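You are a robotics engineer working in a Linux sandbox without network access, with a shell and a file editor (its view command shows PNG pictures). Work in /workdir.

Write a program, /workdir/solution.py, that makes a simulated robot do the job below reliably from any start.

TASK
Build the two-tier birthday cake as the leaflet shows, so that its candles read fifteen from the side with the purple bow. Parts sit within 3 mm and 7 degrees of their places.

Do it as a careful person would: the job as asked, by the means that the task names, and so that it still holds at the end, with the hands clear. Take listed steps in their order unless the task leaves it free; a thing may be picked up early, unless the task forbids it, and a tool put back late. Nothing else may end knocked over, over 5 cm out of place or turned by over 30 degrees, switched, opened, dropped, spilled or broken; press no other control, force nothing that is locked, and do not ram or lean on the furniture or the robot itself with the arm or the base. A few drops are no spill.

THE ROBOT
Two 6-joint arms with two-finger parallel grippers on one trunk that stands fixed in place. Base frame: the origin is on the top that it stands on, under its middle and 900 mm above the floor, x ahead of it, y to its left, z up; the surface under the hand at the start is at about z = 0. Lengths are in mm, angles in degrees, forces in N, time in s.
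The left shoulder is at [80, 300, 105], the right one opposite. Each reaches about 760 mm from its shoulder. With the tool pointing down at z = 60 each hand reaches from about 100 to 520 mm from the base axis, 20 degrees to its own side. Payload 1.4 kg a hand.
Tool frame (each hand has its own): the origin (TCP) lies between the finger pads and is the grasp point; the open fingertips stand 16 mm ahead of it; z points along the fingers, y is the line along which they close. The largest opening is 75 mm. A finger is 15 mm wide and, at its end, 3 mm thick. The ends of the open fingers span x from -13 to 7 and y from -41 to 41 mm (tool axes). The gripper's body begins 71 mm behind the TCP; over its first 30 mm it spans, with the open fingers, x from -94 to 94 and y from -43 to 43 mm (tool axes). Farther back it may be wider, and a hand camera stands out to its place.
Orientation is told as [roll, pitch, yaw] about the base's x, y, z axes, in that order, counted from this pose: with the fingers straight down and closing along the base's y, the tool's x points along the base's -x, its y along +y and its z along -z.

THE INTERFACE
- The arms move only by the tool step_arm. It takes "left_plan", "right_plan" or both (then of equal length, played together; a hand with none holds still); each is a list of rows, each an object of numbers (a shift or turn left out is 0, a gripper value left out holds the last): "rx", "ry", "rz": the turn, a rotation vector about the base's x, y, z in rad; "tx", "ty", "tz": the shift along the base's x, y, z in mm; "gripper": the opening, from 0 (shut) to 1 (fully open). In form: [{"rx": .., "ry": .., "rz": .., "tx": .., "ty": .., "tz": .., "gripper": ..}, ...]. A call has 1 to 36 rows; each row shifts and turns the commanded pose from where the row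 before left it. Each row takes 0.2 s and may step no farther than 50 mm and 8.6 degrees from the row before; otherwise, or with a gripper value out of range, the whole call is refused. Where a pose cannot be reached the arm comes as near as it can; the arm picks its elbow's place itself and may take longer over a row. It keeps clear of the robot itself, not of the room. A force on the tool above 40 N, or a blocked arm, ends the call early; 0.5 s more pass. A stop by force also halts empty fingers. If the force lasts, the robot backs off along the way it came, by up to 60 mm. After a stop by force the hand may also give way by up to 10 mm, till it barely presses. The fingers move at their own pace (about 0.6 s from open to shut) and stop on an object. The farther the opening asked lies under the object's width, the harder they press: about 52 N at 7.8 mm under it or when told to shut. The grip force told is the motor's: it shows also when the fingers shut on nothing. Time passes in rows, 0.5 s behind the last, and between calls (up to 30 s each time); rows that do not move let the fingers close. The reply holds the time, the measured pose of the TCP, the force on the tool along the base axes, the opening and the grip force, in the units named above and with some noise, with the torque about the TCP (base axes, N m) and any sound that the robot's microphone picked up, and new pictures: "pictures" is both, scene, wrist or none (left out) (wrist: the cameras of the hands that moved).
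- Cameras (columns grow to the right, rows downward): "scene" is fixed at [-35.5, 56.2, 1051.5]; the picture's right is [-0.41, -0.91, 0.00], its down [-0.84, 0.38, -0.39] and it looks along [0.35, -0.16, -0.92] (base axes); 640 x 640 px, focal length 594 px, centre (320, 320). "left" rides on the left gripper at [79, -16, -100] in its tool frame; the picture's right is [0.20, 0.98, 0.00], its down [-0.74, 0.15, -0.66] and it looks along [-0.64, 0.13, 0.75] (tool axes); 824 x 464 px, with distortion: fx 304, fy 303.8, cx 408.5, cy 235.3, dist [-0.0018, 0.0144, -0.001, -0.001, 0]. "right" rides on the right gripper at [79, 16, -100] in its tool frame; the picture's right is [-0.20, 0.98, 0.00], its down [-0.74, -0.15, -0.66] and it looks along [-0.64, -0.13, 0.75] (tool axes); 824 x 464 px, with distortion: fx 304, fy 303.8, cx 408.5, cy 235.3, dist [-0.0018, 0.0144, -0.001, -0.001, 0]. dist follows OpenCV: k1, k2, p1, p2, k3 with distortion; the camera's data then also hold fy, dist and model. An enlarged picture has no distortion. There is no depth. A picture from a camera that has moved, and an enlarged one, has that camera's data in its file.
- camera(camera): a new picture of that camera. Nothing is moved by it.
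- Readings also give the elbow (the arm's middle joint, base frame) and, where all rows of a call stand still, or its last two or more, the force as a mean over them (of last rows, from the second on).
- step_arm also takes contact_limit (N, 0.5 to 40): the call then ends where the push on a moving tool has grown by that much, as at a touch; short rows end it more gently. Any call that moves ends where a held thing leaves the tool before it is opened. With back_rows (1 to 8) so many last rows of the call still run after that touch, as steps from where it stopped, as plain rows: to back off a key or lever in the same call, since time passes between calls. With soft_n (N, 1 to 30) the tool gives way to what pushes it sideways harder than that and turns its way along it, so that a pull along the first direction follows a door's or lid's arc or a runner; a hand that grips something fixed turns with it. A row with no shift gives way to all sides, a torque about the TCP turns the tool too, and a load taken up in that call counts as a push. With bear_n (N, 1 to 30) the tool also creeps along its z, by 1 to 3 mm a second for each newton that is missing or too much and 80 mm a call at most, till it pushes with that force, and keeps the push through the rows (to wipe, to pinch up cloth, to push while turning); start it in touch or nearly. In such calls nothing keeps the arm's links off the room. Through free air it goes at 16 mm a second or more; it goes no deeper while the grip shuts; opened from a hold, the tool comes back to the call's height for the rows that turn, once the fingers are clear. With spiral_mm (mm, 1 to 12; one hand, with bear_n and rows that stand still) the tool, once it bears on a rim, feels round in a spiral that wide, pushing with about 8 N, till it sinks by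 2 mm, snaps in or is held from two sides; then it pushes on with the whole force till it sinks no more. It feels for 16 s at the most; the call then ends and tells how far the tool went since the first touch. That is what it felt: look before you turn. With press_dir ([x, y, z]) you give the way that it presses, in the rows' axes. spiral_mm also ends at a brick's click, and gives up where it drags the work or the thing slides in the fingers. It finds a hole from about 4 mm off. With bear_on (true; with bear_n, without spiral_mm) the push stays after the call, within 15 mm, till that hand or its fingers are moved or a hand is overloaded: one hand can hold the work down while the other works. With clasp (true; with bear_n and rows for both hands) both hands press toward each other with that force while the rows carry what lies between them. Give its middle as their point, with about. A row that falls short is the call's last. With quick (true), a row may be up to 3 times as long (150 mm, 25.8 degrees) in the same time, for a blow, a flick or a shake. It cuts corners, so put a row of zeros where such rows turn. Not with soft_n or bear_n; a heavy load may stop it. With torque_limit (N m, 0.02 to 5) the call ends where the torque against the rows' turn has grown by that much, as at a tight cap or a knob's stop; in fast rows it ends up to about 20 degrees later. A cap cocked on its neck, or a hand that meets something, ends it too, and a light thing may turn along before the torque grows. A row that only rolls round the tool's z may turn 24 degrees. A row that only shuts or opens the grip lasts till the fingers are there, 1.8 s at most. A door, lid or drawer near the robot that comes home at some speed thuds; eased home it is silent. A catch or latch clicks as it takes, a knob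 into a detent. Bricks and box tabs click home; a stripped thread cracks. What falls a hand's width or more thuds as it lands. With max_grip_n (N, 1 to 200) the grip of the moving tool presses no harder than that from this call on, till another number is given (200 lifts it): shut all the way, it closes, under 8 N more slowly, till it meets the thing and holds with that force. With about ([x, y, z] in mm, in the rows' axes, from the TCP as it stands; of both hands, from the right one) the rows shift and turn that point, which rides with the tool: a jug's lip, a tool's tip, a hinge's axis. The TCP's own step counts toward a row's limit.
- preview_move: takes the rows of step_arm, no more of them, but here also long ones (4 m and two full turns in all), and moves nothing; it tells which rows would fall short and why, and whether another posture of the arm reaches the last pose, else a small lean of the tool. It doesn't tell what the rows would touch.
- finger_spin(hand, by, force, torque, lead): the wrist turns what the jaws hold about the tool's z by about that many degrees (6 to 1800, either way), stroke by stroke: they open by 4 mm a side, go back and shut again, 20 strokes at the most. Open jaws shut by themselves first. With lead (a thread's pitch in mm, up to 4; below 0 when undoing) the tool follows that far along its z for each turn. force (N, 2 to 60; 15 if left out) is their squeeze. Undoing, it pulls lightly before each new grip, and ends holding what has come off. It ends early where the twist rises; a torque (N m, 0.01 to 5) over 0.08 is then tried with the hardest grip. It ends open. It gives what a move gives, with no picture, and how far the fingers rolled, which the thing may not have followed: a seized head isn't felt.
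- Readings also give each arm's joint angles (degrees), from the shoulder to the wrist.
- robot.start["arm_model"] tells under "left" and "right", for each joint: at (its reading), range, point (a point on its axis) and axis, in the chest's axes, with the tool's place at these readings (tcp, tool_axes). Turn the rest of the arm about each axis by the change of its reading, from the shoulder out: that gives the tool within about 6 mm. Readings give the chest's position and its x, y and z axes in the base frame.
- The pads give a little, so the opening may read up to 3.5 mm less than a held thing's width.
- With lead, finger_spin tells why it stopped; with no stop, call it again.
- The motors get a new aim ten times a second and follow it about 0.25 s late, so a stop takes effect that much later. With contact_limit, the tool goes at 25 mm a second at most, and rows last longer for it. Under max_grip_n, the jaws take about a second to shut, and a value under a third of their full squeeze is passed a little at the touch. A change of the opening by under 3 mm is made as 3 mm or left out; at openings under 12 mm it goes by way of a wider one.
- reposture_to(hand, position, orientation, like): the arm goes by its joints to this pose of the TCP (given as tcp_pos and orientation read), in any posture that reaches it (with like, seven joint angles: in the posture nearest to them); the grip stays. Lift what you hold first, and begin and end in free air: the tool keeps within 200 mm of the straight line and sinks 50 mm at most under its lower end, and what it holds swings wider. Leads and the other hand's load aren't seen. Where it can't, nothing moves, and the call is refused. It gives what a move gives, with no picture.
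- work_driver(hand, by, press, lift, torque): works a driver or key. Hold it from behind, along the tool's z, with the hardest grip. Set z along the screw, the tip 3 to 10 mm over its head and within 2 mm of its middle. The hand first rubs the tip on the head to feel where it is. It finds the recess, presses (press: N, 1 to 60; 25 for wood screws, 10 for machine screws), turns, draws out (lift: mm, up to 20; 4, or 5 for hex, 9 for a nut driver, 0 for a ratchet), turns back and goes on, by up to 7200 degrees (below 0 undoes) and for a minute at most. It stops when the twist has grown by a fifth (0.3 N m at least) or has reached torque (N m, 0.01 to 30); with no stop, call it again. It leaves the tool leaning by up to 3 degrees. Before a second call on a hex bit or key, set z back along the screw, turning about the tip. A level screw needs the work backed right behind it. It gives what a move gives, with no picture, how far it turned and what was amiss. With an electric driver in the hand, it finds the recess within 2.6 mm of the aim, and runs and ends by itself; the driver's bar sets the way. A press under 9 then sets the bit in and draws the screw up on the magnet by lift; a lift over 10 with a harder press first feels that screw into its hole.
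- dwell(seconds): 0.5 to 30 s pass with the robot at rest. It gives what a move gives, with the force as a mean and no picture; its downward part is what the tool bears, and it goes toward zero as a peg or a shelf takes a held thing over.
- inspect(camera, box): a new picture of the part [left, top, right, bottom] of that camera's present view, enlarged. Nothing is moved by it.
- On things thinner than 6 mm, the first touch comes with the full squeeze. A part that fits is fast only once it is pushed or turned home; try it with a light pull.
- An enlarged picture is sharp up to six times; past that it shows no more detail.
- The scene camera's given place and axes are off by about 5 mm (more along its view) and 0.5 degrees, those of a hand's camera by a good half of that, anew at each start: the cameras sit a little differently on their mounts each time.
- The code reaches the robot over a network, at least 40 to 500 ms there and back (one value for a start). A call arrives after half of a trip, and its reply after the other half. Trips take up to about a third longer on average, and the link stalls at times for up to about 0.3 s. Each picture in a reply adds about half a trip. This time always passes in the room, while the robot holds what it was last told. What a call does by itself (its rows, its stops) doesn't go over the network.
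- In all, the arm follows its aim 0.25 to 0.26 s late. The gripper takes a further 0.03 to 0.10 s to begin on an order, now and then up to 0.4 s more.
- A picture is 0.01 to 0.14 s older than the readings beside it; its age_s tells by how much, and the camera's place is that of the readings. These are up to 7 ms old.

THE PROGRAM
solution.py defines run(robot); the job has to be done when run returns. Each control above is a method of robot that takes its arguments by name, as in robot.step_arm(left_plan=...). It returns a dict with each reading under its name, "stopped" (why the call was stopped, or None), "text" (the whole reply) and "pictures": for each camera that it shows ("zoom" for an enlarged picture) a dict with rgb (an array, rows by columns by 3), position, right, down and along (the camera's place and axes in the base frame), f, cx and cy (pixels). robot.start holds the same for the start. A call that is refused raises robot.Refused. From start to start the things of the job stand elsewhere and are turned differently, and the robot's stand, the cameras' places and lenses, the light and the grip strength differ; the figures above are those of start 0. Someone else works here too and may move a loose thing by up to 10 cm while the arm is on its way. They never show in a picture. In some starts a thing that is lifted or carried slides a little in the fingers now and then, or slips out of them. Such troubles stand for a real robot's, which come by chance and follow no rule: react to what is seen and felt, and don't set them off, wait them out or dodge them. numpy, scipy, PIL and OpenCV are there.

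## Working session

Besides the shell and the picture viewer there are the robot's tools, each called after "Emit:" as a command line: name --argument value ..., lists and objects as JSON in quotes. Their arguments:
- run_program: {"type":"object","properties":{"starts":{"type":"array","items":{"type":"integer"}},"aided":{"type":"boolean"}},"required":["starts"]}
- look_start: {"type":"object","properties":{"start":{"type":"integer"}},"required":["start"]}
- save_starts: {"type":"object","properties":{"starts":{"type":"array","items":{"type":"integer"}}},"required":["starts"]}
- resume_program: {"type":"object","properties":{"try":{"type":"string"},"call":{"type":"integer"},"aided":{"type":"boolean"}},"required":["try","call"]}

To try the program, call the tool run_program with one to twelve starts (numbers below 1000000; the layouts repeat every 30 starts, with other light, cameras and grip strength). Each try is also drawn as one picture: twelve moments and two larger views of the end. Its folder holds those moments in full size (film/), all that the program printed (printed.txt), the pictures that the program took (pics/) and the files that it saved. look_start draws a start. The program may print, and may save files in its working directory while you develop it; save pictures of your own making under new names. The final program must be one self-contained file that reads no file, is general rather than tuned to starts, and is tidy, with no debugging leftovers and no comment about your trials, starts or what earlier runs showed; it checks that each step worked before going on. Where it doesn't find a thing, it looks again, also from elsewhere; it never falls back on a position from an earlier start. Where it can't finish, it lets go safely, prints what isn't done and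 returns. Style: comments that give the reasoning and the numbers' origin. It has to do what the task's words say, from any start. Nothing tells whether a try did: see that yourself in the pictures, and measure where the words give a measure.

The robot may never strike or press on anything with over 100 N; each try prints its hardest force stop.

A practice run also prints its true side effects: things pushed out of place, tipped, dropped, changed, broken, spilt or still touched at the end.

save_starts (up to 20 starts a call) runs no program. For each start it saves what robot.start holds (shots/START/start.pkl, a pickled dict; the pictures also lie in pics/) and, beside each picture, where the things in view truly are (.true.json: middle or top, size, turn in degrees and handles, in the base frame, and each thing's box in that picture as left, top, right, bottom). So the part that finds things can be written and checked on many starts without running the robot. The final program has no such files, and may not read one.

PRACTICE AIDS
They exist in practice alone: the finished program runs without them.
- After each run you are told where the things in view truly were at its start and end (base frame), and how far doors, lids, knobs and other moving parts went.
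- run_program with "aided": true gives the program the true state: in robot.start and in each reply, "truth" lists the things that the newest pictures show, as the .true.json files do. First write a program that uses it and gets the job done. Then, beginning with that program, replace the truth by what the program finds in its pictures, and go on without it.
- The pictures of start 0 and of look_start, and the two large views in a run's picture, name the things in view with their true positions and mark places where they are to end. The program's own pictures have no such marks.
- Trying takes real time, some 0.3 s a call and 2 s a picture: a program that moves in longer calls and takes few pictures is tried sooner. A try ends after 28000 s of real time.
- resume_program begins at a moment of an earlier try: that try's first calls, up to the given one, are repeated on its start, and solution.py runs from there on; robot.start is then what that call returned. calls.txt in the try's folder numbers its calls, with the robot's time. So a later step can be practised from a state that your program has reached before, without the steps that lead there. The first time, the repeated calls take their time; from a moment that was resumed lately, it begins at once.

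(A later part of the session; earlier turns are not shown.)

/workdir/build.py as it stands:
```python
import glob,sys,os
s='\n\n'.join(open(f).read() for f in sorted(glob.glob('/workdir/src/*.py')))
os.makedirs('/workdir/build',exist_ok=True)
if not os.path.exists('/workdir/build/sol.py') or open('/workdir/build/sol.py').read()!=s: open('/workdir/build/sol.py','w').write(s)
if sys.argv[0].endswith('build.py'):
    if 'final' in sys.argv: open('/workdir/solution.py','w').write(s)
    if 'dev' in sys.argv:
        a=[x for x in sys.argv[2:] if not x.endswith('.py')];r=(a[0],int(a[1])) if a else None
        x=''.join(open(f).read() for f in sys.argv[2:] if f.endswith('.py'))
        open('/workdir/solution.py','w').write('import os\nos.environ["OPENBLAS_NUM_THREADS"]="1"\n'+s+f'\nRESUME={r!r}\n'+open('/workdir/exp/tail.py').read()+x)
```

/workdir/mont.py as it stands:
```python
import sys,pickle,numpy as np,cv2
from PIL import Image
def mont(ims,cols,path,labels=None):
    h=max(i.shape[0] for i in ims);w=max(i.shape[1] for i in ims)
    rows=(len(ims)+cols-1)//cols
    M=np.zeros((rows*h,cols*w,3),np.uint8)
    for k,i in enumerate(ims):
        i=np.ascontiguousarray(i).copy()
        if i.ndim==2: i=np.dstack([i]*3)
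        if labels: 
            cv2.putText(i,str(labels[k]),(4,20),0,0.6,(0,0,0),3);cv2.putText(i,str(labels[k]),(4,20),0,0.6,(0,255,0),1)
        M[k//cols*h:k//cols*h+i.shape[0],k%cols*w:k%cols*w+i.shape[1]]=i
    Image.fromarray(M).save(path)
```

```bash
cd /workdir; cat src/f_move.py src/g_look.py
```

```text
# ---------------------------------------------------------------- moving

class Setback(Exception):
    """A step did not work. What follows is to look again and plan anew."""


class Astray(Setback):
    """A thing is not where or how it was thought to be."""

    def __init__(self, thing, message):
        super().__init__(message)
        self.thing = thing


GENTLE = [8.0, 9.5]
# Measured by comparing aims with readings: a joint yields by SAG for each N m that its motor does
# not expect, and stays put till its aim is ahead by FRICTION and 18 % of what its load would yield.
SAG = np.array([0.7, 0.7, 0.7, 1.8, 5.7, 5.7]) * DEG
FRICTION = np.array([0.35, 0.25, 0.28, 0.65, 0.6, 0.66]) * DEG
JOINT_SETS = [list(s) for n in (1, 2, 3, 6) for s in itertools.combinations(range(6), n)]


def tool_reading(reply, hand):
    R = Rotation.from_euler("xyz", reply[hand + "_orientation"], degrees=True).as_matrix()
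    return pose(reply[hand + "_tcp_pos"], R @ TOOL_DOWN)


def steps_of(poses):
    """The shifts and turns, in the base's axes, that lead from each pose to the next."""
    turns = Rotation.from_matrix(poses[1:, :3, :3] @ poses[:-1, :3, :3].transpose(0, 2, 1)).as_rotvec()
    return np.hstack([np.diff(poses[:, :3, 3], axis=0), turns])


def rows_of(steps):
    return [dict(zip(("tx", "ty", "tz", "rx", "ry", "rz"), map(float, step))) for step in steps]


def rows_needed(steps):
    """In rows of 47 mm and 8.2 degrees: a little under the interface's limits."""
    return np.maximum(np.linalg.norm(steps[:, :3], axis=1) / 47, np.linalg.norm(steps[:, 3:], axis=1) / (8.2 * DEG))


class Arm:
    """One arm: it turns wanted joint readings into rows, and makes up for the joints' friction."""

    def __init__(self, rig, hand):
        self.rig, self.hand, self.aim = rig, hand, tool_reading(rig.robot.start, hand)
        self.lead, self.travel, self.bias, self.squeeze = np.zeros(6), np.zeros(6), np.zeros(6), 0.0

    @property
    def load(self):
        return sum(MASS[t.shape] for t in self.rig.world.things if t.hand == self.hand)

    @property
    def state(self):
        return self.rig.world.arms[self.hand]

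    @property
    def tool(self):
        return self.rig.world.tool(self.hand)

    def send(self, steps, width=None, **options):
        for first in range(0, len(steps), 36):
            rows = rows_of(steps[first:first + 36])
            if width is not None:
                rows[0]["gripper"] = float(np.clip(width / 75, 0, 1))
            reply = self.rig.robot.step_arm(**{self.hand + "_plan": rows}, **options)
            self.rig.read(reply)
            if reply["stopped"] or "out of reach" in reply["text"]:
                self.take_bearings(reply)
                raise Setback(f"the {self.hand} arm stopped: {reply['stopped'] or 'out of reach'}")

    def take_bearings(self, reply):
        """After a stop the aim is the measured pose. After a shortfall it has to be made so."""
        self.aim, self.lead, self.bias = tool_reading(reply, self.hand), np.zeros(6), np.zeros(6)
        if not reply["stopped"]:
            self.rig.world.shunned[self.hand].append(self.state.q)
            with contextlib.suppress(self.rig.robot.Refused):
                self.rig.read(self.rig.robot.reposture_to(
                    hand=self.hand, position=reply[self.hand + "_tcp_pos"], orientation=reply[self.hand + "_orientation"],
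                    like=reply[self.hand + "_joint angles"]))

    def follow(self, path, width=None, rest=1):
        """Goes through readings, a row for each, with each joint's aim ahead by its friction."""
        aims, before = [], self.state.q
        for q in path:
            self.lead = np.clip(self.lead + (q - before) / (0.1 * DEG), -1, 1)
            self.travel = np.clip(self.travel + (q - before) / (0.5 * DEG), -1, 1)
            weight = weight_torques(q, self.load)
            friction = FRICTION + 0.18 * SAG * np.abs(weight) + self.bias
            aim = q + friction * self.lead - SAG * (weight - 0.96 * weight_torques(q, 0))
            aims.append(np.clip(aim, JOINT_MIN + DEG, JOINT_MAX - DEG))
            before = q
        poses = np.concatenate([self.aim[None], forward(self.hand, np.array(aims))])
        steps = steps_of(poses)
        parts = np.maximum(np.ceil(rows_needed(steps)), 1).astype(int)
        self.aim = poses[-1]
        self.send(np.vstack([np.repeat(steps / parts[:, None], parts, axis=0), np.zeros((rest, 6))]), width)

    def path_along(self, legs, pace=1.0):
        """A route's readings row by row, easing into and out of each leg so that no corner is cut."""
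        path = []
        for leg in legs:
            count = max(1.5 * rows_needed(steps_of(forward(self.hand, leg))).max() * (len(leg) - 1),
                        np.abs(leg[-1] - leg[0]).max() / (8 * DEG))
            u = np.linspace(0, 1, int(count / pace) + 3)[1:]
            at = (u - 0.5 * np.sin(2 * np.pi * u) / (2 * np.pi)) * (len(leg) - 1)
            path.append(np.array([np.interp(at, range(len(leg)), joint) for joint in leg.T]).T)
        return np.vstack(path)

    def may_follow(self, path):
        """Asks the robot, which has its own idea of how near an arm may come to the rest of it."""
        path = path[np.linspace(0, len(path) - 1, min(len(path), 36)).astype(int)]
        rows = rows_of(steps_of(np.concatenate([self.aim[None], forward(self.hand, path)])))
        try:
            short = re.search(r"fall short: row (\d+)", self.rig.robot.preview_move(**{self.hand + "_plan": rows})["text"])
        except self.rig.robot.Refused:
            return True
        if short:
            self.rig.world.shunned[self.hand].append(path[int(short[1]) - 1])
        return not short

    def readings_for(self, tool):
        """The readings at a nearby pose of the tool, with the play that the way there takes up."""
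        world, q = self.rig.world, self.state.q
        for _ in range(2):
            q = world.readings_for(self.hand, tool, self.load,
                                   np.clip(self.travel + (q - self.state.q) / (0.5 * DEG), -1, 1), 1)
        return q

    def slide(self, goal, width=None, step=9.0, rest=1):
        """Takes the tool straight to a pose, `step` mm a row."""
        start = self.tool
        twist = to_twist(inv(start) @ goal)
        count = int(max(np.linalg.norm(twist[:3]), 200 * np.linalg.norm(twist[3:])) / step) + 1
        self.follow(self.readings_for(start @ from_twist(np.linspace(0, 1, count + 1)[1:, None] * twist)), width, rest=rest)

    def shift_joints(self, change):
        """Moves some joints a little. The others are eased off their friction, so that they stay."""
        wanted, moved = self.state.q + change, change != 0
        self.lead = np.where(moved, np.sign(change), 0.3 * self.lead)
        self.follow([wanted])
        return (wanted - self.state.q) * np.sign(change)

    def effects(self, point):
        """6 x 6: how each joint shifts a point of the tool and turns the tool, in the base's axes."""
        return joint_twists(self.hand, self.rig.world.true_joints(self.hand, self.state), pose(apply(self.tool, point[None])[0]))

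    def settle(self, goal, point, weights, within, tries):
        """Corrects the tool's pose till the weighted miss of a point on it is `within` of its goal.

        A joint that is moved lands some 0.2 degrees off, so the fewest that will do are moved.
        """
        for left in range(tries, -1, -1):
            miss = weights @ steps_of(np.array([self.tool @ pose(point), goal @ pose(point)]))[0]
            if np.linalg.norm(miss) < within or not left:
                return np.linalg.norm(miss)
            J, changes = weights @ self.effects(point), np.zeros((len(JOINT_SETS), 6))
            for change, joints in zip(changes, JOINT_SETS):
                change[joints] = np.linalg.solve(J[:, joints].T @ J[:, joints] + 100 * np.eye(len(joints)), J[:, joints].T @ miss)
            expected = ((changes @ J.T - miss) ** 2).sum(1) + (0.12 * DEG) ** 2 * (changes != 0) @ (J ** 2).sum(0)
            short = self.shift_joints(changes[expected.argmin()])
            self.bias = np.clip(self.bias + 0.5 * short, -0.4 * DEG, 0.5 * DEG)

    def poke(self, goal, tip, lever, within):
        """Takes a held part's tip 6 mm past its goal at a hole's mouth, from 4 mm above.

        Only the shoulder makes that stroke, so that the other joints' friction keeps the aim
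        true; its arc is allowed for. lever: how far from the tip a turn's error tells.
        """
        arc = self.effects(tip)[:3, 1]
        weights = np.diag([1, 1, 0.3, lever, lever, lever])
        weights[:2, 2] = -arc[:2] / arc[2]
        self.settle(shifted(goal, 4 * arc / arc[2]), tip, weights, within, 8)
        above = apply(self.tool, tip[None])[0, 2] - apply(goal, tip[None])[0, 2]
        self.shift_joints(np.eye(6)[1] * -(above + 6) / arc[2])

    def open_to(self, width):
        self.send(np.zeros((2, 6)), width)

    def shut(self, gently):
        """The small cake's dowel slips out under 6 N, and the cake is dented from 12 N on."""
        self.send(np.zeros((6, 6)), GENTLE[0] if gently else 0, max_grip_n=GENTLE[1] if gently else 25)

    def holds(self):
        return self.state.width > 0.8 and self.squeeze > 1.5


class Rig:
    """Both arms with their cameras, and the filter that they feed."""

    def __init__(self, robot):
        self.robot, self.arms = robot, {}
        self.world = World({hand: ArmState(inverse(hand, tool_reading(robot.start, hand)), np.zeros(6),
                                           robot.start[hand + "_gripper_width"]) for hand in HANDS})
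        self.arms = {hand: Arm(self, hand) for hand in HANDS}
        self.views = [View(hand, robot.start["pictures"][hand], self.world.arms) for hand in HANDS]

    def read(self, reply):
        for hand, arm in self.arms.items():
            arm.squeeze = reply[hand + "_finger_force"]
            self.world.arm_moved(hand, ArmState(inverse(hand, tool_reading(reply, hand)), arm.travel,
                                                reply[hand + "_gripper_width"], arm.load))

    def picture(self, hand):
        # A row that stands still lets the arm come to rest, and gives readings along with the picture.
        reply = self.robot.step_arm(**{hand + "_plan": [{"tx": 0}]}, pictures="wrist")
        self.read(reply)
        self.views = self.views[-35:] + [View(hand, reply["pictures"][hand], self.world.arms)]
        return self.views[-1]

    def space(self, hand, extra=()):
        other = OTHER[hand]
        return Space(self.world, hand, others=[self.world.arm_solids(other, self.world.arms[other]), *extra])

    def go(self, hand, q, width=None, extra=(), ask=True):
        """Takes an arm to readings q by a clear route. With `ask`, the other arm makes way if need be."""
        arm = self.arms[hand]
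        level = any(t.hand == hand and t.shape is SMALL_CAKE for t in self.world.things)
        wide, alone = max(arm.state.width, width or 0), Space(self.world, hand, others=list(extra))
        for attempt in range(4):
            if ask and (attempt or self.space(hand, extra).gap(q[None], wide)[0] < alone.gap(q[None], wide, MARGIN)[0] - 2):
                self.make_way(OTHER[hand], extra)
            space = self.space(hand, extra)
            legs = (level_route(space, wide, arm.tool, self.world.chain_at(hand, q, space.load)[0]) if level
                    else route(space, wide, arm.state.q, q))
            if legs is not None and arm.may_follow(path := arm.path_along(legs, 0.5 if level else 1)):
                arm.bias = np.zeros(6)
                return arm.follow(path, width)
            if legs is None and (attempt or not ask):
                break
        raise Setback(f"no clear route for the {hand} arm")

    def make_way(self, hand, extra=()):
        if not any(t.hand == hand for t in self.world.things) and np.abs(self.world.arms[hand].q - PARK[hand]).max() > 5 * DEG:
            self.go(hand, PARK[hand], extra=extra, ask=False)
# ---------------------------------------------------------------- looking

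# Postures (degrees) that show the table from many sides and with all joints well turned, so that
# the arms' errors can be told apart. They and the ways between them keep the hand above the
# height of the cakes, and away from the far side, where tall things stand.
SURVEY = {
    "right": [(26, -2, 106, 78, -65, 22), (43, 8, 80, 74, -19, 98), (14, -31, 110, 75, -52, 100), (-5, -48, 120, 78, -48, 61),
              (34, -37, 99, 76, 26, -49), (-9, -42, 79, 72, 39, -110), (-48, -5, 77, 72, -3, -109), (-10, -16, 83, 79, 54, -56)],
    "left": [(-33, -46, 122, 79, 73, -42), (-34, -39, 82, 80, 56, -96), (-10, -13, 92, 81, 31, -88), (-16, -14, 67, 60, 5, -106),
             (21, 14, 48, 77, 5, -111), (-38, 14, 65, 79, -14, 6), (-40, -6, 61, 78, -32, 71), (-21, -20, 53, 68, 20, 110),
             (-10, 8, 74, 80, -46, 94), (13, 1, 91, 75, -42, 100), (3, -26, 91, 79, -59, 55)]}
PARTS = [*CANDLES.values(), *2 * list(ROSES.values()), *4 * [PILLAR], CROWN]
UNSEEN = Solids.of(box((150, 760), (-700, 700), (0, 112)))      # where parts may stand that are not yet found
FITS, FITS_WELL = 0.45, 0.6      # shares of an outline found: true poses reach the first, wrong ones seldom the second
ASTRAY = 135         # how far from its last place a part is sought first: it may have been moved by 100 mm


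class Lookout:
    """Takes the pictures that keep the world's model true."""

    def __init__(self, rig):
        self.rig, self.world = rig, rig.world
        self.cake, self.ghosts = None, []

    def look(self, hand, *things):
        """Takes a picture and learns from it. Gives the share of each thing's outline found; nan if out of sight."""
        view = self.rig.picture(hand)
        for landmark in [self.cake, *self.world.named(*BOARDS.values())]:
            if landmark not in things:
                self.world.measure(view, landmark, need=0.65)
        fits = [self.world.measure(view, thing, need=FITS) for thing in things]
        return [np.nan if lines is None else lines.share for lines in fits]

    def view_from(self, hand, points, seen_from=(), extra=(), without=(), **options):
        """Moves a hand's camera to where it sees the points; tells whether it got there."""
        if any(t.hand == hand for t in self.world.things):
            return False
        other = self.world.arm_solids(OTHER[hand], self.world.arms[OTHER[hand]])
        blockers = Solids.join(self.world.solids(without) + [other] + [s for s in extra if s is not UNSEEN])
        for q in viewpoint(self.rig.space(hand, extra), points, seen_from, blockers=blockers, **options)[:3]:
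            with contextlib.suppress(Setback):
                self.rig.go(hand, q, 10, extra, ask=False)
                return True
        return False

    def survey(self):
        """Finds the big things and the arms' errors, then the bow and the parts."""
        def visit(hand, q):
            arm = self.rig.arms[hand]
            arm.follow(arm.path_along([np.linspace(arm.state.q, q, 60)]), 2)

        for hand in HANDS:
            visit(hand, HOME)
            self.rig.picture(hand)
            visit(hand, PARK[hand])
        for attempt in range(2):
            for hand, postures in SURVEY.items():
                visit(hand, HOME)
                # A second round raises the shoulder, which gives other views and only more clearance.
                for q in np.array(postures) * DEG - np.array([0, 8, 0, 0, 0, 0]) * DEG * attempt:
                    visit(hand, q)
                    self.rig.picture(hand)
                visit(hand, HOME)
                visit(hand, PARK[hand])
            self.cake = find_landmarks(self.world, self.rig.views)
            if self.cake:
                break
        else:
            raise Setback("the large cake is not to be seen")
        find_bottle(self.world, self.rig.views)
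        find_small_cake(self.world, self.rig.views, (100, -620, 0), (520, 200, 24))
        self.find_bow()
        self.cover((110, -620), (400, -100), 3)
        self.cover((150, -50), (690, 500), 3)
        self.find_missing(*TABLE)

    def cover(self, low, high, most, distance=(260, 400)):
        """Takes pictures of those places in a box that fewer than four views show, `most` at most."""
        points = np.stack(np.meshgrid(np.arange(low[0], high[0], 25), np.arange(low[1], high[1], 25), 24.0), -1).reshape(-1, 3)
        points[np.linalg.norm(points[:, :2] - self.cake.T[:2, 3], axis=1) < 100, 2] += BIG_TOP - 10
        points = points[Solids.join(self.world.solids() + [ROOM]).gap(points, 0) > 8]
        near = np.linalg.norm(points[:, None] - points, axis=-1) < 130
        eyes, seen, lack = [], [], np.full(len(points), 4.0)

        def count(view):
            camera = self.world.camera(view)
            eyes.append(camera[:3, 3])
            seen.append(view.shows(view.pixels(apply(inv(camera), points))) & ~self.world.blockers(view).hide(eyes[-1], points))
            np.maximum(lack - seen[-1], 0, out=lack)

        for view in self.rig.views:
            count(view)
        for _ in range(most):
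            if (near @ lack ** 2).max(initial=0) < 30:
                return
            which = near[(near @ lack ** 2).argmax()] & (lack > 0)
            before = [eye for eye, shown in zip(eyes, seen) if shown[which].mean() > 0.5]
            for hand in HANDS[::1 if points[which, 1].mean() > -60 else -1]:
                self.rig.make_way(OTHER[hand], [UNSEEN])
                if self.view_from(hand, points[which], before, [UNSEEN], distance=distance, rise=(35, 80)):
                    self.look(hand)
                    count(self.rig.views[-1])
                    which &= ~seen[-1]
                    break
            # What stays hidden must not use up all the pictures.
            lack[which] = np.maximum(lack[which] - 1, 0)

    def find_bow(self):
        """Turns the large cake's frame so that its x axis points at the bow."""
        for attempt in range(7):
            shares, seen = bow_shares(self.world, self.rig.views, self.cake)
            open_ = (shares > 0.05) | (seen < 0.6)
            if shares.max() > 0.4 or open_.sum() == 1:
                side = shares.argmax() if shares.max() > 0.4 else open_.argmax()
                self.world.reset(self.cake, self.cake.T @ pose(R=rot(2, side * np.pi / 2)), (0.7, 0.7, 0.2, 0.1, 0.1, 0.4))
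                return
            # Of the sides that may have it, the one nearest to the robot is the easiest to see.
            sides = [self.cake.T @ pose(R=rot(2, k * np.pi / 2)) for k in np.flatnonzero(open_ | ~open_.any())]
            side = sorted(sides, key=lambda T: T[0, 0])[attempt // 2 % len(sides)]
            hand = "left" if side[1, 0] > -0.5 else "right"
            if self.view_from(hand, apply(side, BOW * (1.03, 1.03, 1)), extra=[UNSEEN], facing=side[:3, 0], rise=(30, 65)):
                self.look(hand)
        raise Setback("the bow is not to be seen")

    def find_missing(self, low, high):
        """Looks in the present views for all parts that the model lacks, within a box."""
        if not self.world.named(SMALL_CAKE):
            find_small_cake(self.world, self.rig.views, (*low[:2], 0), (*high[:2], 24 if high[2] < 120 else 144))
        wanted = [shape for shape in dict.fromkeys(PARTS) for _ in range(PARTS.count(shape) - len(self.world.named(shape)))]
        likely = np.array([t.T[:3, :3] for t in self.world.named(BOARDS["right"], SMALL_CAKE)] or [np.eye(3)])
        return find_parts(self.world, self.rig.views, wanted, low, high, likely, self.ghosts) if wanted else []

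    def seek(self, thing):
        """Forgets where a part was, and looks for it round there from several sides."""
        middle = (self.world.where(thing) @ thing.shape.middle)[:3, 3]
        self.world.remove(thing)
        self.rig.views = []
        low, high = np.maximum(middle - ASTRAY, TABLE[0]), np.minimum(middle + ASTRAY, TABLE[1])
        low[2], high[2] = TABLE[0][2], 260 if np.linalg.norm(middle[:2] - self.cake.T[:2, 3]) < 150 else TABLE[1][2]
        self.cover(low, high, 6, (190, 320))
        found = self.find_missing(low, high)
        for part in found:
            part.enough = FITS
        if not any(part.shape is thing.shape for part in found):
            self.ghosts.append(middle)
            self.seek_everywhere()

    def seek_everywhere(self):
        self.rig.views = []
        self.cover(*TABLE, 22)
        self.find_missing(TABLE[0], (*TABLE[1][:2], 112))

    def gauge(self, thing, hands, spread_, *bases):
        """Measures how a held part sits in the fingers, with these hands' cameras."""
        world, views = self.world, []
        if not self.rig.arms[thing.hand].holds():
            raise Setback(f"the {thing.shape.name} has slipped out")
        for hand in hands:
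            self.look(hand, *bases)
            views.append(self.rig.views[-1])
        world.loosen(thing, spread_)
        fits = [(view, world.fit(view, thing)) for view in views]
        shares = [lines.share for _, lines in fits if lines is not None]
        if shares and np.mean(shares) >= FITS_WELL:
            for view in views:
                world.measure(view, thing, need=FITS)
            return True
        # It may have slid, or swung about the line along which the fingers close.
        held, tries = thing.T, []
        for swing in (0, 20, -20, 45, -45, 70, -70):
            world.reset(thing, pose(R=rot(1, swing * DEG)) @ held, (3.5, 9))
            fits = line_up(world, views, thing)[1]
            if fits:
                tries.append((np.mean([lines.share for _, lines in fits]) - 0.1 * (swing != 0), thing.T, fits))
        share, T, fits = max(tries, key=lambda t: t[0], default=(0, held, []))
        world.reset(thing, T if share >= FITS else held, (2, 5))
        for view, lines in fits * int(share >= FITS):
            world.measure(view, thing, lines.T, FITS)
        return share >= FITS
```

```bash
cd /workdir; cat src/h_job.py; cat exp/tail.py; cat exp/x3.py; cat dv.py
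```

```text
# ---------------------------------------------------------------- the job

# How far a part's tip may miss and still be led in: the hole's half width less the tip's.
CATCH = {PILLAR: 4.5, SMALL_CAKE: 2.2, CROWN: 2.2, **dict.fromkeys(ROSES.values(), 3), **dict.fromkeys(CANDLES.values(), 2)}
TRIES = 9            # for each place


class Place:
    """Where a part belongs: at a pose in the frame of one of the cakes, in a step of the leaflet."""

    def __init__(self, step, shape, base, *position):
        self.step, self.shape, self.base, self.local = step, shape, base, pose(position)
        self.thing = None


class Job:
    def __init__(self, robot):
        self.rig = Rig(robot)
        self.world, self.arms, self.eyes = self.rig.world, self.rig.arms, Lookout(self.rig)
        self.aim = None          # the place that the part in hand is meant for
        self.places = [
            *(Place(2, PILLAR, BIG_CAKE, x, y, BIG_TOP - 32) for x, y in PILLAR_HOLES),
            *(Place(3, ROSES[name], BIG_CAKE, x, y, BIG_TOP - 24) for name, holes in ROSE_HOLES.items() for x, y in holes),
            Place(4, SMALL_CAKE, BIG_CAKE, 0, 0, BIG_TOP + 62 - SMALL_PEG),
            Place(5, CROWN, SMALL_CAKE, 0, 0, SMALL_TOP),
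            *(Place(6, CANDLES[name], SMALL_CAKE, x, y, SMALL_TOP - CANDLE_PEG) for name, (x, y) in SLOTS.items())]

    def base(self, place):
        return self.world.named(place.base)[0]

    def seat(self, place):
        return self.base(place).T @ place.local

    def sits(self, place, thing):
        """Whether a part is measured to be in a place: the task's limits, and half a mm for the measuring."""
        off = inv(self.seat(place) @ thing.shape.middle) @ self.world.where(thing) @ thing.shape.middle
        turn = angle_between(off[:3, 2], UP) if thing.shape.round else np.linalg.norm(to_twist(off)[3:])
        return np.linalg.norm(off[:2, 3]) < 3.5 and abs(off[2, 3]) < 3 and turn < 7 * DEG

    def loose(self, shape):
        return [t for t in self.world.named(shape) if t not in [place.thing for place in self.places]]

    # -- gripping

    def take(self, plan):
        """Grips a part where it lies, or from the other hand."""
        thing, hand, giver, arm = plan.thing, plan.hand, plan.thing.hand, self.arms[plan.hand]

        def tool(back):
            return self.world.where(thing) @ plan.grip @ pose((0, 0, -back))

        self.rig.go(hand, self.world.readings_for(hand, tool(BACK)), plan.width + SPARE, ask=giver is None)
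        outside = arm.tool
        try:
            for back in (BACK / 2, 0):
                self.confirm(plan, first=back > 0)
                arm.slide(tool(back), plan.width + SPARE)
                arm.settle(tool(back), np.zeros(3), np.diag([1, 1, 0.7, 25, 25, 25]), 2.5 if back else 1.5, 3)
            arm.shut(gently=thing.shape is SMALL_CAKE)
            if not (arm.holds() and plan.width - 7 < arm.state.width < plan.width + 6):
                self.world.shunned[hand].append(arm.state.q)
                raise Astray(thing, f"the fingers missed the {thing.shape.name}")
        except Setback:
            arm.open_to(plan.width + SPARE)
            arm.slide(outside)
            raise
        self.world.hand_to(thing, hand)
        if giver:
            self.withdraw(giver)
        else:
            arm.slide(shifted(arm.tool, lift_height(thing.shape, self.world.where(thing)) * UP))
        self.gauge(thing)

    def confirm(self, plan, first):
        """Checks from close by that a part is as the plan has it, and that the grip still has room."""
        thing = plan.thing
        if thing.hand:
            self.eyes.gauge(thing, [plan.hand, thing.hand][:1 + first], (0.7, 2) if first else (0.2, 0.5))
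            return
        before = thing.T
        if self.eyes.look(plan.hand, thing)[0] < (thing.enough if first else FITS):
            raise Astray(thing, f"the {thing.shape.name} is not as it was")
        space, tools = Space(self.world, plan.hand, [thing], []), np.array([before, thing.T]) @ plan.grip
        was, now = space.gap(space.joints(tools), plan.width + SPARE)
        if now < min(was, 0) - 3:
            raise Setback(f"the {thing.shape.name} calls for another grip")

    def gauge(self, thing):
        """Makes sure of a part's pose in the hand; where the hand's own camera cannot, the other helps."""
        hand, eyes = thing.hand, []
        if self.eyes.gauge(thing, [hand], (1.5, 4)):
            return
        for _ in range(3):
            eyes.append(self.world.camera(self.rig.views[-1 - bool(eyes)])[:3, 3])
            seen = self.eyes.view_from(OTHER[hand], apply(self.world.where(thing), thing.shape.skin), eyes, without=[thing], rise=(5, 60))
            if self.eyes.gauge(thing, [OTHER[hand]] * seen + [hand], (1.5, 4)):
                return
        self.lay_down(thing)
        raise Astray(thing, f"the {thing.shape.name} could not be made out in the hand")

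    def withdraw(self, hand):
        """Eases the arm, so that it does not spring, opens the fingers and backs them out."""
        arm = self.arms[hand]
        arm.shift_joints(np.zeros(6))
        arm.open_to(arm.state.width + LET_GO + 2)
        arm.slide(arm.tool @ pose((0, 0, -BACK)))

    def let_go(self, thing):
        hand = thing.hand
        self.world.hand_to(thing, None)
        self.withdraw(hand)

    def set_down(self, thing, T):
        hand, arm = thing.hand, self.arms[thing.hand]
        self.rig.go(hand, self.world.readings_for(hand, shifted(T, 26 * UP) @ inv(thing.T), arm.load))
        self.eyes.gauge(thing, [hand], (1, 2))
        for height in (12, -2):
            arm.slide(shifted(T, height * UP) @ inv(thing.T), step=5)
            arm.settle(shifted(T, height * UP) @ inv(thing.T), thing.T[:3, 3], np.diag([1, 1, 0.1, 40, 40, 40]), 2.5, 3 * (height > 0))
        self.let_go(thing)
        self.world.reset(thing, T, (3, 3, 1, 1, 1, 4))
        self.eyes.look(hand, thing)

    def lay_down(self, thing):
        """Frees the hand: the small cake goes back where it stood, any other part onto the bare table."""
        T = thing.stood if thing.shape is SMALL_CAKE else resting_place(self.world, thing)
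        if T is None:
            raise Setback(f"no room to lay the {thing.shape.name} down")
        self.set_down(thing, T)

    # -- placing

    def put(self, plan, place):
        """Lowers a held part into its seat, watched by both cameras."""
        thing, hand, arm, depth = plan.thing, plan.hand, self.arms[plan.hand], SINKS[place.shape]
        base, turn = self.base(place), plan.grip @ plan.thing.T

        def tool(height, aside=(0, 0)):
            return shifted(self.seat(place), (*aside, height)) @ turn @ inv(thing.T)

        def height():
            return self.world.where(thing)[2, 3] - self.seat(place)[2, 3]

        def gauge(spread_):
            if not self.eyes.gauge(thing, [OTHER[hand], hand], spread_, base):
                raise Setback(f"the {thing.shape.name} cannot be made out above its place")

        self.rig.go(hand, self.world.readings_for(hand, tool(depth + 18), arm.load))
        sweep = [self.world.arm_solids(hand, ArmState(self.world.readings_for(hand, T), 0, arm.state.width + LET_GO))
                 for T in (tool(depth + 18), tool(0), tool(0) @ pose((0, 0, -BACK)))]
        self.eyes.view_from(OTHER[hand], apply(shifted(self.seat(place), (depth + 4) * UP), thing.shape.skin),
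                            apply(tool(0), CAMERA[hand][None, :3, 3]), sweep, [thing], rise=(15, 50))
        gauge((2.5, 5))
        try:
            # If the measured spot is missed twice, spots round it are tried.
            for aside in np.vstack([np.zeros((2, 2)), circle(0.8 * CATCH[thing.shape], 0, n=5)[[0, 2, 4, 1, 3], :2]]):
                arm.slide(tool(depth + 6, aside))
                gauge((0.5, 1))
                arm.poke(tool(depth, aside), thing.T[:3, 3], 45 if thing.shape is SMALL_CAKE else 20, CATCH[thing.shape] / 3)
                # Short steps keep the push under 7 N, should the part stand on the hole's rim.
                while depth - 3 > (before := height()) > 1:
                    arm.slide(tool(max(before - (6 if before > depth - 8 else 10), -3)), step=4)
                    if height() > before - 2:
                        break
                if height() < max(depth - 12, 3.5):
                    gauge((2, 3))
                    if height() < max(depth - 12, 3.5):
                        break
                arm.slide(shifted(arm.tool, (depth + 5 - height()) * UP))
                self.world.loosen(thing, (1, 2.5))
            else:
                self.world.shunned[hand].append(arm.state.q)
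                raise Setback(f"the {thing.shape.name} does not find its way in")
            if height() > 1.5:
                arm.slide(tool(max(height() - 10, -4)), step=4)
        except Setback:
            arm.slide(shifted(arm.tool, max(depth + 18 - height(), 0) * UP))
            raise
        self.let_go(thing)
        # Let go, the part drops home and rights itself.
        T = self.seat(place) @ pose(R=rot(2, to_twist(inv(self.seat(place)) @ thing.T)[5] * thing.shape.round))
        self.world.reset(thing, T, (1, 1, 3, 2, 2, 2))
        shares = [self.eyes.look(camera, base, thing)[1] for camera in (OTHER[hand], hand)]
        if not any(share >= FITS for share in shares):
            raise Astray(thing, f"the {thing.shape.name} is not seen in its place")
        if not self.sits(place, thing):
            raise Setback(f"the {thing.shape.name} does not sit right")

    def carry(self, thing, place):
        """Gets a held part into its place, from hand to hand if need be."""
        for _ in range(5):
            plan = plan_held(self.world, thing, self.seat(place))
            if plan.cost == np.inf:
                break
            if plan.at is None:
                return self.put(plan, place)
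            self.rig.go(thing.hand, self.world.readings_for(thing.hand, plan.at @ inv(thing.T)))
            self.take(plan)
        self.lay_down(thing)
        raise Astray(thing, f"the {thing.shape.name} could not be got to its place with that grip")

    def hardest_first(self, places):
        """A place that its neighbours would make hard to reach is filled before them."""
        def cost(place):
            others = [p.shape.solids.at(self.seat(p)) for p in places if p is not place]
            return min(place_costs(self.world, hand, place.shape, Grips.of(place.shape), self.seat(place), others).min()
                       for hand in HANDS)

        return sorted(places, key=cost, reverse=True) if len(places) > 1 else places

    def fetch(self, places):
        """Picks up a part for one of these places."""
        known = [place for place in self.hardest_first(places) if self.loose(place.shape)]
        if not known:
            return self.eyes.seek_everywhere()
        options = []
        for bold, place in itertools.product((False, True), known):
            options.append((plan_pick(self.world, self.loose(place.shape), self.seat(place), bold), place))
            if options[-1][0].cost < 5 * HANDOVER_COST:
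                break
        plan, place = min(options, key=lambda option: option[0].cost)
        if plan.cost == np.inf:
            self.world.shunned = {hand: [] for hand in HANDS}
            raise Astray(self.loose(place.shape)[0], f"no grip suits the {place.shape.name}")
        self.aim, plan.thing.stood = place, plan.thing.T
        self.take(plan)
        if plan.at is not None:
            self.set_down(plan.thing, plan.at)

    def fill(self, places):
        """One attempt to fill one of these places, from whatever state the last one left."""
        held = [t for t in self.world.things if t.hand]
        if not held:
            self.fetch(places)
        for thing in [t for t in self.world.things if t.hand]:
            self.carry(thing, self.aim)

    def recover(self, setback):
        """Makes the model true again after a setback."""
        lost = [setback.thing] if isinstance(setback, Astray) and not setback.thing.hand else []
        for thing in [t for t in self.world.things if t.hand]:
            self.arms[thing.hand].send(np.zeros((3, 6)))
            if not self.arms[thing.hand].holds():
                self.world.hand_to(thing, None)
                lost.append(thing)
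        for thing in lost:
            self.eyes.seek(thing)

    def open_places(self):
        """The places still to be filled in the first unfinished step of the leaflet."""
        for step in sorted({place.step for place in self.places}):
            places = [place for place in self.places if place.step == step]
            for place in places:
                if place.thing not in self.world.things:
                    place.thing = next((t for t in self.loose(place.shape) if not t.hand and self.sits(place, t)), None)
                    if place.thing:
                        self.world.shunned = {hand: [] for hand in HANDS}
            if not all(place.thing for place in places):
                return [place for place in places if not place.thing]
        return []

    def review(self):
        """Looks at the finished cake from several sides. A part that no view finds in its place is sought anew."""
        places, eyes, shares = [place for place in self.places if place.shape is not PILLAR], [], []
        things = [place.thing for place in places]
        points = np.vstack([apply(t.T, t.shape.skin[:8]) for t in things])
        for thing in things:
            self.world.loosen(thing, (1, 2))
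        for hand in HANDS:
            for _ in range(2):
                if self.eyes.view_from(hand, points, eyes, without=things, distance=(230, 330), rise=(10, 45)):
                    shares.append(self.eyes.look(hand, *things))
                    eyes.append(self.world.camera(self.rig.views[-1])[:3, 3])
            self.rig.make_way(hand)
        for place, seen in zip(places, np.transpose(shares)):
            if (seen < FITS).sum() > 1 and not (seen >= FITS).any() or not self.sits(place, place.thing):
                raise Astray(place.thing, f"the {place.shape.name} has not stayed in its place")

    def build(self):
        """Works through the leaflet; tells whether all is done."""
        tries = collections.Counter()
        while True:
            places = self.open_places()
            state = sum(place.thing is not None for place in self.places)
            tries[state] += 1
            if tries[state] > TRIES:
                return False
            try:
                if not places:
                    self.review()
                    return True
                self.fill(places)
            except Setback as setback:
                print(setback)
                with contextlib.suppress(Setback):
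                    self.recover(setback)

    def stand_clear(self):
        for thing in [t for t in self.world.things if t.hand] * 3:
            with contextlib.suppress(Setback):
                if thing.hand:
                    self.lay_down(thing)
        for hand in HANDS * 2:
            with contextlib.suppress(Setback):
                self.rig.make_way(hand)


def run(robot):
    job = Job(robot)
    try:
        job.eyes.survey()
    except Setback as setback:
        print(f"Nothing is built: {setback}.")
        return
    done = job.build()
    job.stand_clear()
    missing = [place.shape.name for place in job.places if place.thing not in job.world.things]
    print("The cake is built." if done else f"Not done: {', '.join(missing) or 'the last check'}.")


# ======================================================== development tail
import os, pickle, time, traceback, builtins, sys
NAMES={'pillar':'white cake pillar','red rose':'red rose pick','yellow rose':'yellow rose pick','crown':'gold crown topper','candle 1':'purple one candle','candle 5':'purple five candle','small cake':'small pink cake','large cake':'large pink cake'}
np.set_printoptions(linewidth=200,suppress=True,precision=2)
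class Log:
    def __init__(s,robot): s.r=robot;s.start=robot.start;s.Refused=robot.Refused;s.L=[('start',{},s.slim(robot.start))];s.t=robot.start['time'];s.n0=0;s.truth=[]
    def slim(s,r): return dict(r,pictures={c:{k:v for k,v in p.items() if k!='rgb'} for c,p in r['pictures'].items()})
    def __getattr__(s,n):
        if n.startswith('__'): raise AttributeError(n)
        def f(**k):
            r=getattr(s.r,n)(**k);s.L.append((n,k,s.slim(r)));s.t=r.get('time',s.t)
            if r['pictures']: s.truth=r.get('truth',[]);s.npic=s.__dict__.get('npic',0)+1
            return r
        return f
LOG=None
def print(*a):
    with open('log.txt','a') as f: builtins.print(f'[{len(LOG.L)-1+LOG.n0} t{LOG.t:.0f} c{time.process_time():.0f}]',*a,file=f)
SHAPES={x.name:x for x in (BIG_CAKE,LEAFLET,*BOARDS.values(),*STATIONS,BOTTLE,BOTTLE_CAP)}
CLASSES={c.__name__:c for c in (Job,Lookout,Place,Rig,Arm,World,Thing,View,ArmState,Plan,Solids,Lines)}
class Pk(pickle.Pickler):
    def persistent_id(s,o):
        if isinstance(o,Shape): return 'S'+o.name
        if isinstance(o,Log): return 'R'
        if isinstance(o,type) and CLASSES.get(o.__name__) is o: return 'C'+o.__name__
class Un(pickle.Unpickler):
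    def persistent_load(s,p): return SHAPES[p[1:]] if p[0]=='S' else CLASSES[p[1:]] if p[0]=='C' else LOG
def dump(o,f):
    with open(f,'wb') as h: Pk(h).dump(o)
def checkpoint(job):
    n=len(LOG.L)-1+LOG.n0;v=job.rig.views;job.rig.views=v[-2:];dump(job,f'ck{n}.pkl');job.rig.views=v;print('checkpoint',n)
_measure=World.measure
SEEN=[]
def measure(self,view,thing,guess=None,need=0.5):
    l=_measure(self,view,thing,guess,need)
    if getattr(view,'verbose',False) and thing.shape.name in NAMES:
        T=self.where(thing,view.arms);c=(T@thing.shape.middle)[:3,3];tt=[t for t in getattr(view,'truth',[]) if t['name']==NAMES[thing.shape.name]];e=''
        if tt:
            t=min(tt,key=lambda t:np.linalg.norm(c-t['centre']));e=f"err {(c-t['centre']).round(1)} tilt {np.arccos(min(1,T[2,2]))/DEG:.0f}/{t['tilt']}"
        if l is not None and (thing.shape is not BIG_CAKE or l.share<.65):
            print('  see',view.hand[0],thing.shape.name,thing.hand or '',f'{l.share:.2f} n{l.count}/{l.whole} s{l.surprise:.1f}',(l.twist*[1,1,1,57,57,57]).round(1),e)
            if thing.shape is not BIG_CAKE and l.share<.75: save_crop(view,l)
    return l
def save_crop(view,l,size=200):
    lo=l.pixels.min(0);hi=l.pixels.max(0);c=(lo+hi)/2;w=(hi-lo).max()*.65+14;s=size/(2*w)
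    M=np.array([[s,0,size/2-s*c[0]],[0,s,size/2-s*c[1]]]);im=cv2.warpAffine(view.rgb,M,(size,size),flags=cv2.INTER_CUBIC)
    for p,t in zip(l.pixels,l.trust):
        a=M@np.r_[p,1];cv2.circle(im,(int(a[0]*16),int(a[1]*16)),13,(0,255,0) if t>.6 else (255,0,255),-1,cv2.LINE_AA,4)
    os.makedirs('crops',exist_ok=True);cv2.imwrite(f'crops/{len(LOG.L)-1+LOG.n0:04d}_{len(os.listdir("crops")):03d}_{view.hand[0]}_{l.share*100:.0f}.jpg',im[...,::-1])
World.measure=measure
_look=Lookout.look
def look(self,hand,*things):
    p=self.rig.picture
    def picture(h):
        v=p(h);v.verbose=True;v.truth=LOG.truth;return v
    self.rig.picture=picture
    try: return _look(self,hand,*things)
    finally: del self.rig.picture
Lookout.look=look
def traced(owner,name,fmt):
    f=getattr(owner,name) if owner else globals()[name]
    def g(*a,**k):
        t=time.process_time();r=f(*a,**k);print(name,fmt(r,*a),f'({time.process_time()-t:.0f}s)');return r
    setattr(owner,name,g) if owner else globals().__setitem__(name,g)
def leanof(T): return f"lean {np.arccos(np.clip(-T[2,2],-1,1))/DEG:.0f}"
def fplan(p,*a): return f"{p.thing.shape.name} {p.hand} cost {p.cost:.1f} w{p.width:.0f} z{p.grip[2,3]:.0f} {leanof(p.grip)} at {None if p.at is None else p.at[:3,3].round()}" if p.hand else 'none'
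traced(None,'plan_pick',lambda p,*a:fplan(p)+(f" from {p.thing.T[:3,3].round()} tilt {np.arccos(p.thing.T[2,2])/DEG:.0f}" if p.hand else ''));traced(None,'plan_held',fplan)
traced(Lookout,'find_missing',lambda r,*a:[(t.shape.name,round(t.score,2),(t.T@t.shape.middle)[:3,3].round().astype(int).tolist(),round(np.arccos(np.clip(t.T[2,2],-1,1))/DEG)) for t in r])
traced(Arm,'shut',lambda r,arm,*a:(arm.state.width,arm.squeeze))
traced(Arm,'poke',lambda r,arm,goal,tip,*a:((apply(arm.tool,tip[None])-apply(goal,tip[None]))[0].round(1),LOG.L[-1][2][arm.hand+'_force']))
traced(Lookout,'gauge',lambda r,*a:r)
_let_go=Job.let_go
def let_go(self,thing):
    print('let go',(inv(self.seat(self.aim))@self.world.where(thing))[:3,3].round(1),LOG.L[-1][2][thing.hand+'_force']);_let_go(self,thing)
Job.let_go=let_go
_sits=Job.sits
def sits(self,place,thing):
    off=inv(self.seat(place)@thing.shape.middle)@self.world.where(thing)@thing.shape.middle;r=_sits(self,place,thing)
    if np.linalg.norm(off[:3,3])<20: print('sits',thing.shape.name,r,off[:3,3].round(1),'tilt %.1f'%(angle_between(off[:3,2],UP)/DEG),'' if thing.shape.round else 'yaw %.1f'%(to_twist(off)[5]/DEG))
    return r
Job.sits=sits
_may=Arm.may_follow
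def may(self,path):
    r=_may(self,path)
    if not r: print('refused',self.hand,(self.rig.world.shunned[self.hand][-1]/DEG).round(),LOG.L[-1][2]['text'].split('(')[-1][:80])
    return r
Arm.may_follow=may
_fill=Job.fill
def fill(self,*a):
    checkpoint(self);return _fill(self,*a)
Job.fill=fill
_Sb=Setback.__init__
def sb(self,*a):
    Exception.__init__(self,*a);print('SETBACK',*a)
Setback.__init__=sb
_run=run
def run(robot):
    global LOG
    LOG=Log(robot)
    try:
        if RESUME:
            LOG.n0=RESUME[1];job=Un(open(f'/workdir/runs/{RESUME[0]}/ck{RESUME[1]}.pkl','rb')).load();print('done',job.build());job.stand_clear()
        else: _run(LOG)
    except Exception: print(traceback.format_exc());builtins.print(traceback.format_exc()[-300:])
    finally:
        pickle.dump(LOG.L,open('log.pkl','wb'))
        t=open('log.txt').read();builtins.print(t.split('\n')[-2][:100],'| setbacks',t.count('SETBACK'))

def _run(robot):
    s=int(os.getcwd().split('start')[-1])
    job=Job(robot);job.eyes.survey();w=job.world;job.rig.views=[];dump(job,'job.pkl')
    T={}
    for n,k,r in LOG.L:
        for t in r.get('truth',[]):
            if 'centre' in t: T[t['name'],tuple(np.round(np.array(t['centre'])/8))]=t
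    big=[t for t in T.values() if t['name']=='large pink cake'][0];G=pose((*big['centre'][:2],0),rot(2,(big['yaw']-90)*DEG))@inv(job.eyes.cake.T)
    print('cake yaw off',to_twist(G)[5]/DEG,[t.shape.name for t in w.things if t.shape not in MASS])
    for th in w.things:
        if th.shape in MASS:
            c=(G@th.T@th.shape.middle)[:3,3];t=min([t for t in T.values() if t['name']==NAMES[th.shape.name]],key=lambda t:np.linalg.norm(c-t['centre']))
            e=np.linalg.norm(c-t['centre']);dt=np.arccos(np.clip(th.T[2,2],-1,1))/DEG-t['tilt']
            if e>7 or abs(dt)>12: print('WRONG',th.shape.name,c.round(),t['centre'],round(dt),getattr(th,'score',0))
    print('found',sum(t.shape in MASS for t in w.things))
    if s in GENTLES:
        GENTLE[:]=GENTLES[s];job.aim=job.places[8];sm=w.named(SMALL_CAKE)[0];g=Grips.of(SMALL_CAKE)
        for k in range(3):
            T2=sm.T@pose(R=rot(2,(k+1)*np.pi/2));n=len(LOG.L)
            p=best_grip(sm,'right',g,pick_costs(w,'right',sm,g,sm.T)+pick_costs(w,'right',sm,g,T2),T2);print(fplan(p))
            job.take(p);job.set_down(sm,T2)
            print('forces',[(r['right_gripper_width'],r['right_finger_force']) for _,_,r in LOG.L[n:] if r.get('right_finger_force',0)>1.5])
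GENTLES={53:(8,9.5),55:(8,200),56:(7.5,7.8),57:(7,200),58:(7,9.5),59:(0,7.8)}
# development helpers
import os,sys,glob,json,pickle,time,subprocess
os.environ.setdefault('OMP_NUM_THREADS','1');os.environ.setdefault('OPENBLAS_NUM_THREADS','1')
exec(open('/workdir/build.py').read(),{})
sys.path.insert(0,'/workdir/build');sys.path.insert(0,'/workdir')
import sol
from sol import *
from PIL import Image
from mont import mont
np.set_printoptions(linewidth=220,suppress=True,precision=2)
def loadrun(run):
    d=f'/workdir/runs/{run}';L=pickle.load(open(d+'/log.pkl','rb'));fs={}
    for f in sorted(glob.glob(d+'/pics/*.png'),key=lambda f:int(os.path.basename(f).split('_')[0])):
        fs.setdefault(os.path.basename(f)[:-4].split('_',1)[1],[]).append(f)
    for n,k,r in L:
        for c,p in r['pictures'].items():
            f=fs[c].pop(0)
            if 'rgb' not in p: p['rgb']=np.array(Image.open(f).convert('RGB'))
    return L
SURV=[0,1,32,5,6,9,10,11,12,18,20,24]
def tool_reading(r,h): return pose(r[h+'_tcp_pos'],Rotation.from_euler('xyz',r[h+'_orientation'],degrees=True).as_matrix()@TOOL_DOWN)
def views_of(L):
    V=[];st={};T={}
    for n,k,r in L:
        for t in r.get('truth',[]): T[(t['name'],tuple(t['centre']))]=t
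        if 'left_tcp_pos' in r:
            for h in HANDS:
                q=inverse(h,tool_reading(r,h));tr=np.zeros(6)
                if h in st: tr=np.clip(st[h].travel+(q-st[h].q)/(.5*DEG),-1,1)
                st[h]=ArmState(q,tr,r[h+'_gripper_width'])
        for c,p in r['pictures'].items():
            if c in HANDS: V.append(View(c,p,dict(st)))
    return V,list(T.values())
def draw(view,lines,im=None,s=1):
    im=cv2.resize(view.rgb,None,fx=s,fy=s,interpolation=cv2.INTER_CUBIC) if im is None else im
    if lines is not None:
        for p,n,e,t in zip(lines.pixels,lines.normals,lines.edges,lines.trust):
            a=(p+.5)*s-.5;cv2.circle(im,(int(a[0]*16),int(a[1]*16)),int(16*max(.6,s/3)),(0,255,0) if t>.6 else (255,0,0),-1,cv2.LINE_AA,4)
    return im
def crop(view,lines,size=300,pad=12):
    lo=lines.pixels.min(0);hi=lines.pixels.max(0);c=(lo+hi)/2;w=(hi-lo).max()/2+pad;s=size/(2*w)
    M=np.array([[s,0,size/2-s*c[0]],[0,s,size/2-s*c[1]]]);im=cv2.warpAffine(view.rgb,M,(size,size),flags=cv2.INTER_CUBIC)
    for p,t in zip(lines.pixels,lines.trust):
        a=M@np.r_[p,1];cv2.circle(im,(int(a[0]*16),int(a[1]*16)),20,(0,255,0) if t>.6 else (255,0,255),-1,cv2.LINE_AA,4)
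    return im
def truthT(t,dz=0): return pose((t['centre'][0],t['centre'][1],dz),rot(2,(t['yaw']-90)*DEG))
def named(TR,n): return [t for t in TR if t['name']==n]
def rectv(w,v,T,xr,yr,s=2,g=10,gain=1.3,axes=(0,1)):
    xs=np.arange(xr[0],xr[1],1/s);ys=np.arange(yr[1],yr[0],-1/s)
    X=T[:3,3]+xs[None,:,None]*T[:3,axes[0]]+ys[:,None,None]*T[:3,axes[1]]
    u=v.pixels(apply(inv(w.camera(v)),X));im=cv2.remap(v.rgb,u.astype(np.float32),None,cv2.INTER_CUBIC)
    im=(255*(im/255.)**(1/gain)).astype(np.uint8);o=im.copy()
    for x in range(int(np.ceil(xr[0]/g))*g,int(xr[1]),g): a=int(round((x-xr[0])*s));cv2.line(o,(a,0),(a,9999),(0,255,255),1)
    for y in range(int(np.ceil(yr[0]/g))*g,int(yr[1]),g): a=int(round((yr[1]-y)*s));cv2.line(o,(0,a),(9999,a),(0,255,255),1)
    im=cv2.addWeighted(im,.7,o,.3,0);gg=g*(1 if g*s>34 else 2)
    for x in range(int(np.ceil(xr[0]/gg))*gg,int(xr[1]),gg): cv2.putText(im,str(x),(int((x-xr[0])*s)+1,11),0,.38,(255,255,0),1)
    for y in range(int(np.ceil(yr[0]/gg))*gg,int(yr[1]),gg): cv2.putText(im,str(y),(1,int((yr[1]-y)*s)-1),0,.38,(255,255,0),1)
    return im

def surveyed(s):
    V,TR=views_of(loadrun(f'007_start{s}'));w=World(V[0].arms);w.arms=V[-1].arms;cake=find_landmarks(w,V)
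    tt=[truthT(named(TR,n)[0]) for n in ('large pink cake','dark trimmings board','dark tier board','leaflet')]
    cake.T=quarter_turn_nearest(cake.T,tt[0])
    a=np.array([complex(*T[:2,3]) for T in tt]);b=np.array([complex(*t.T[:2,3]) for t in w.things[:4]])
    r=((b-b.mean())*np.conj(a-a.mean())).sum();r/=abs(r);o=b.mean()-r*a.mean()
    w.G=pose((o.real,o.imag,0),rot(2,np.angle(r)));w.tt=tt   # true frame -> estimated frame
    return w,V,TR
ALL={x.name:x for x in (BIG_CAKE,LEAFLET,*BOARDS.values(),*STATIONS,BOTTLE,BOTTLE_CAP)}
def loadw(f):
    w,V,TR=pickle.load(open(f,'rb'))
    for t in w.things: t.shape=ALL[t.shape.name]
    return w,V,TR
def lean(G): return int(round(np.arctan2(G[2,0],-G[2,2])/DEG))
```

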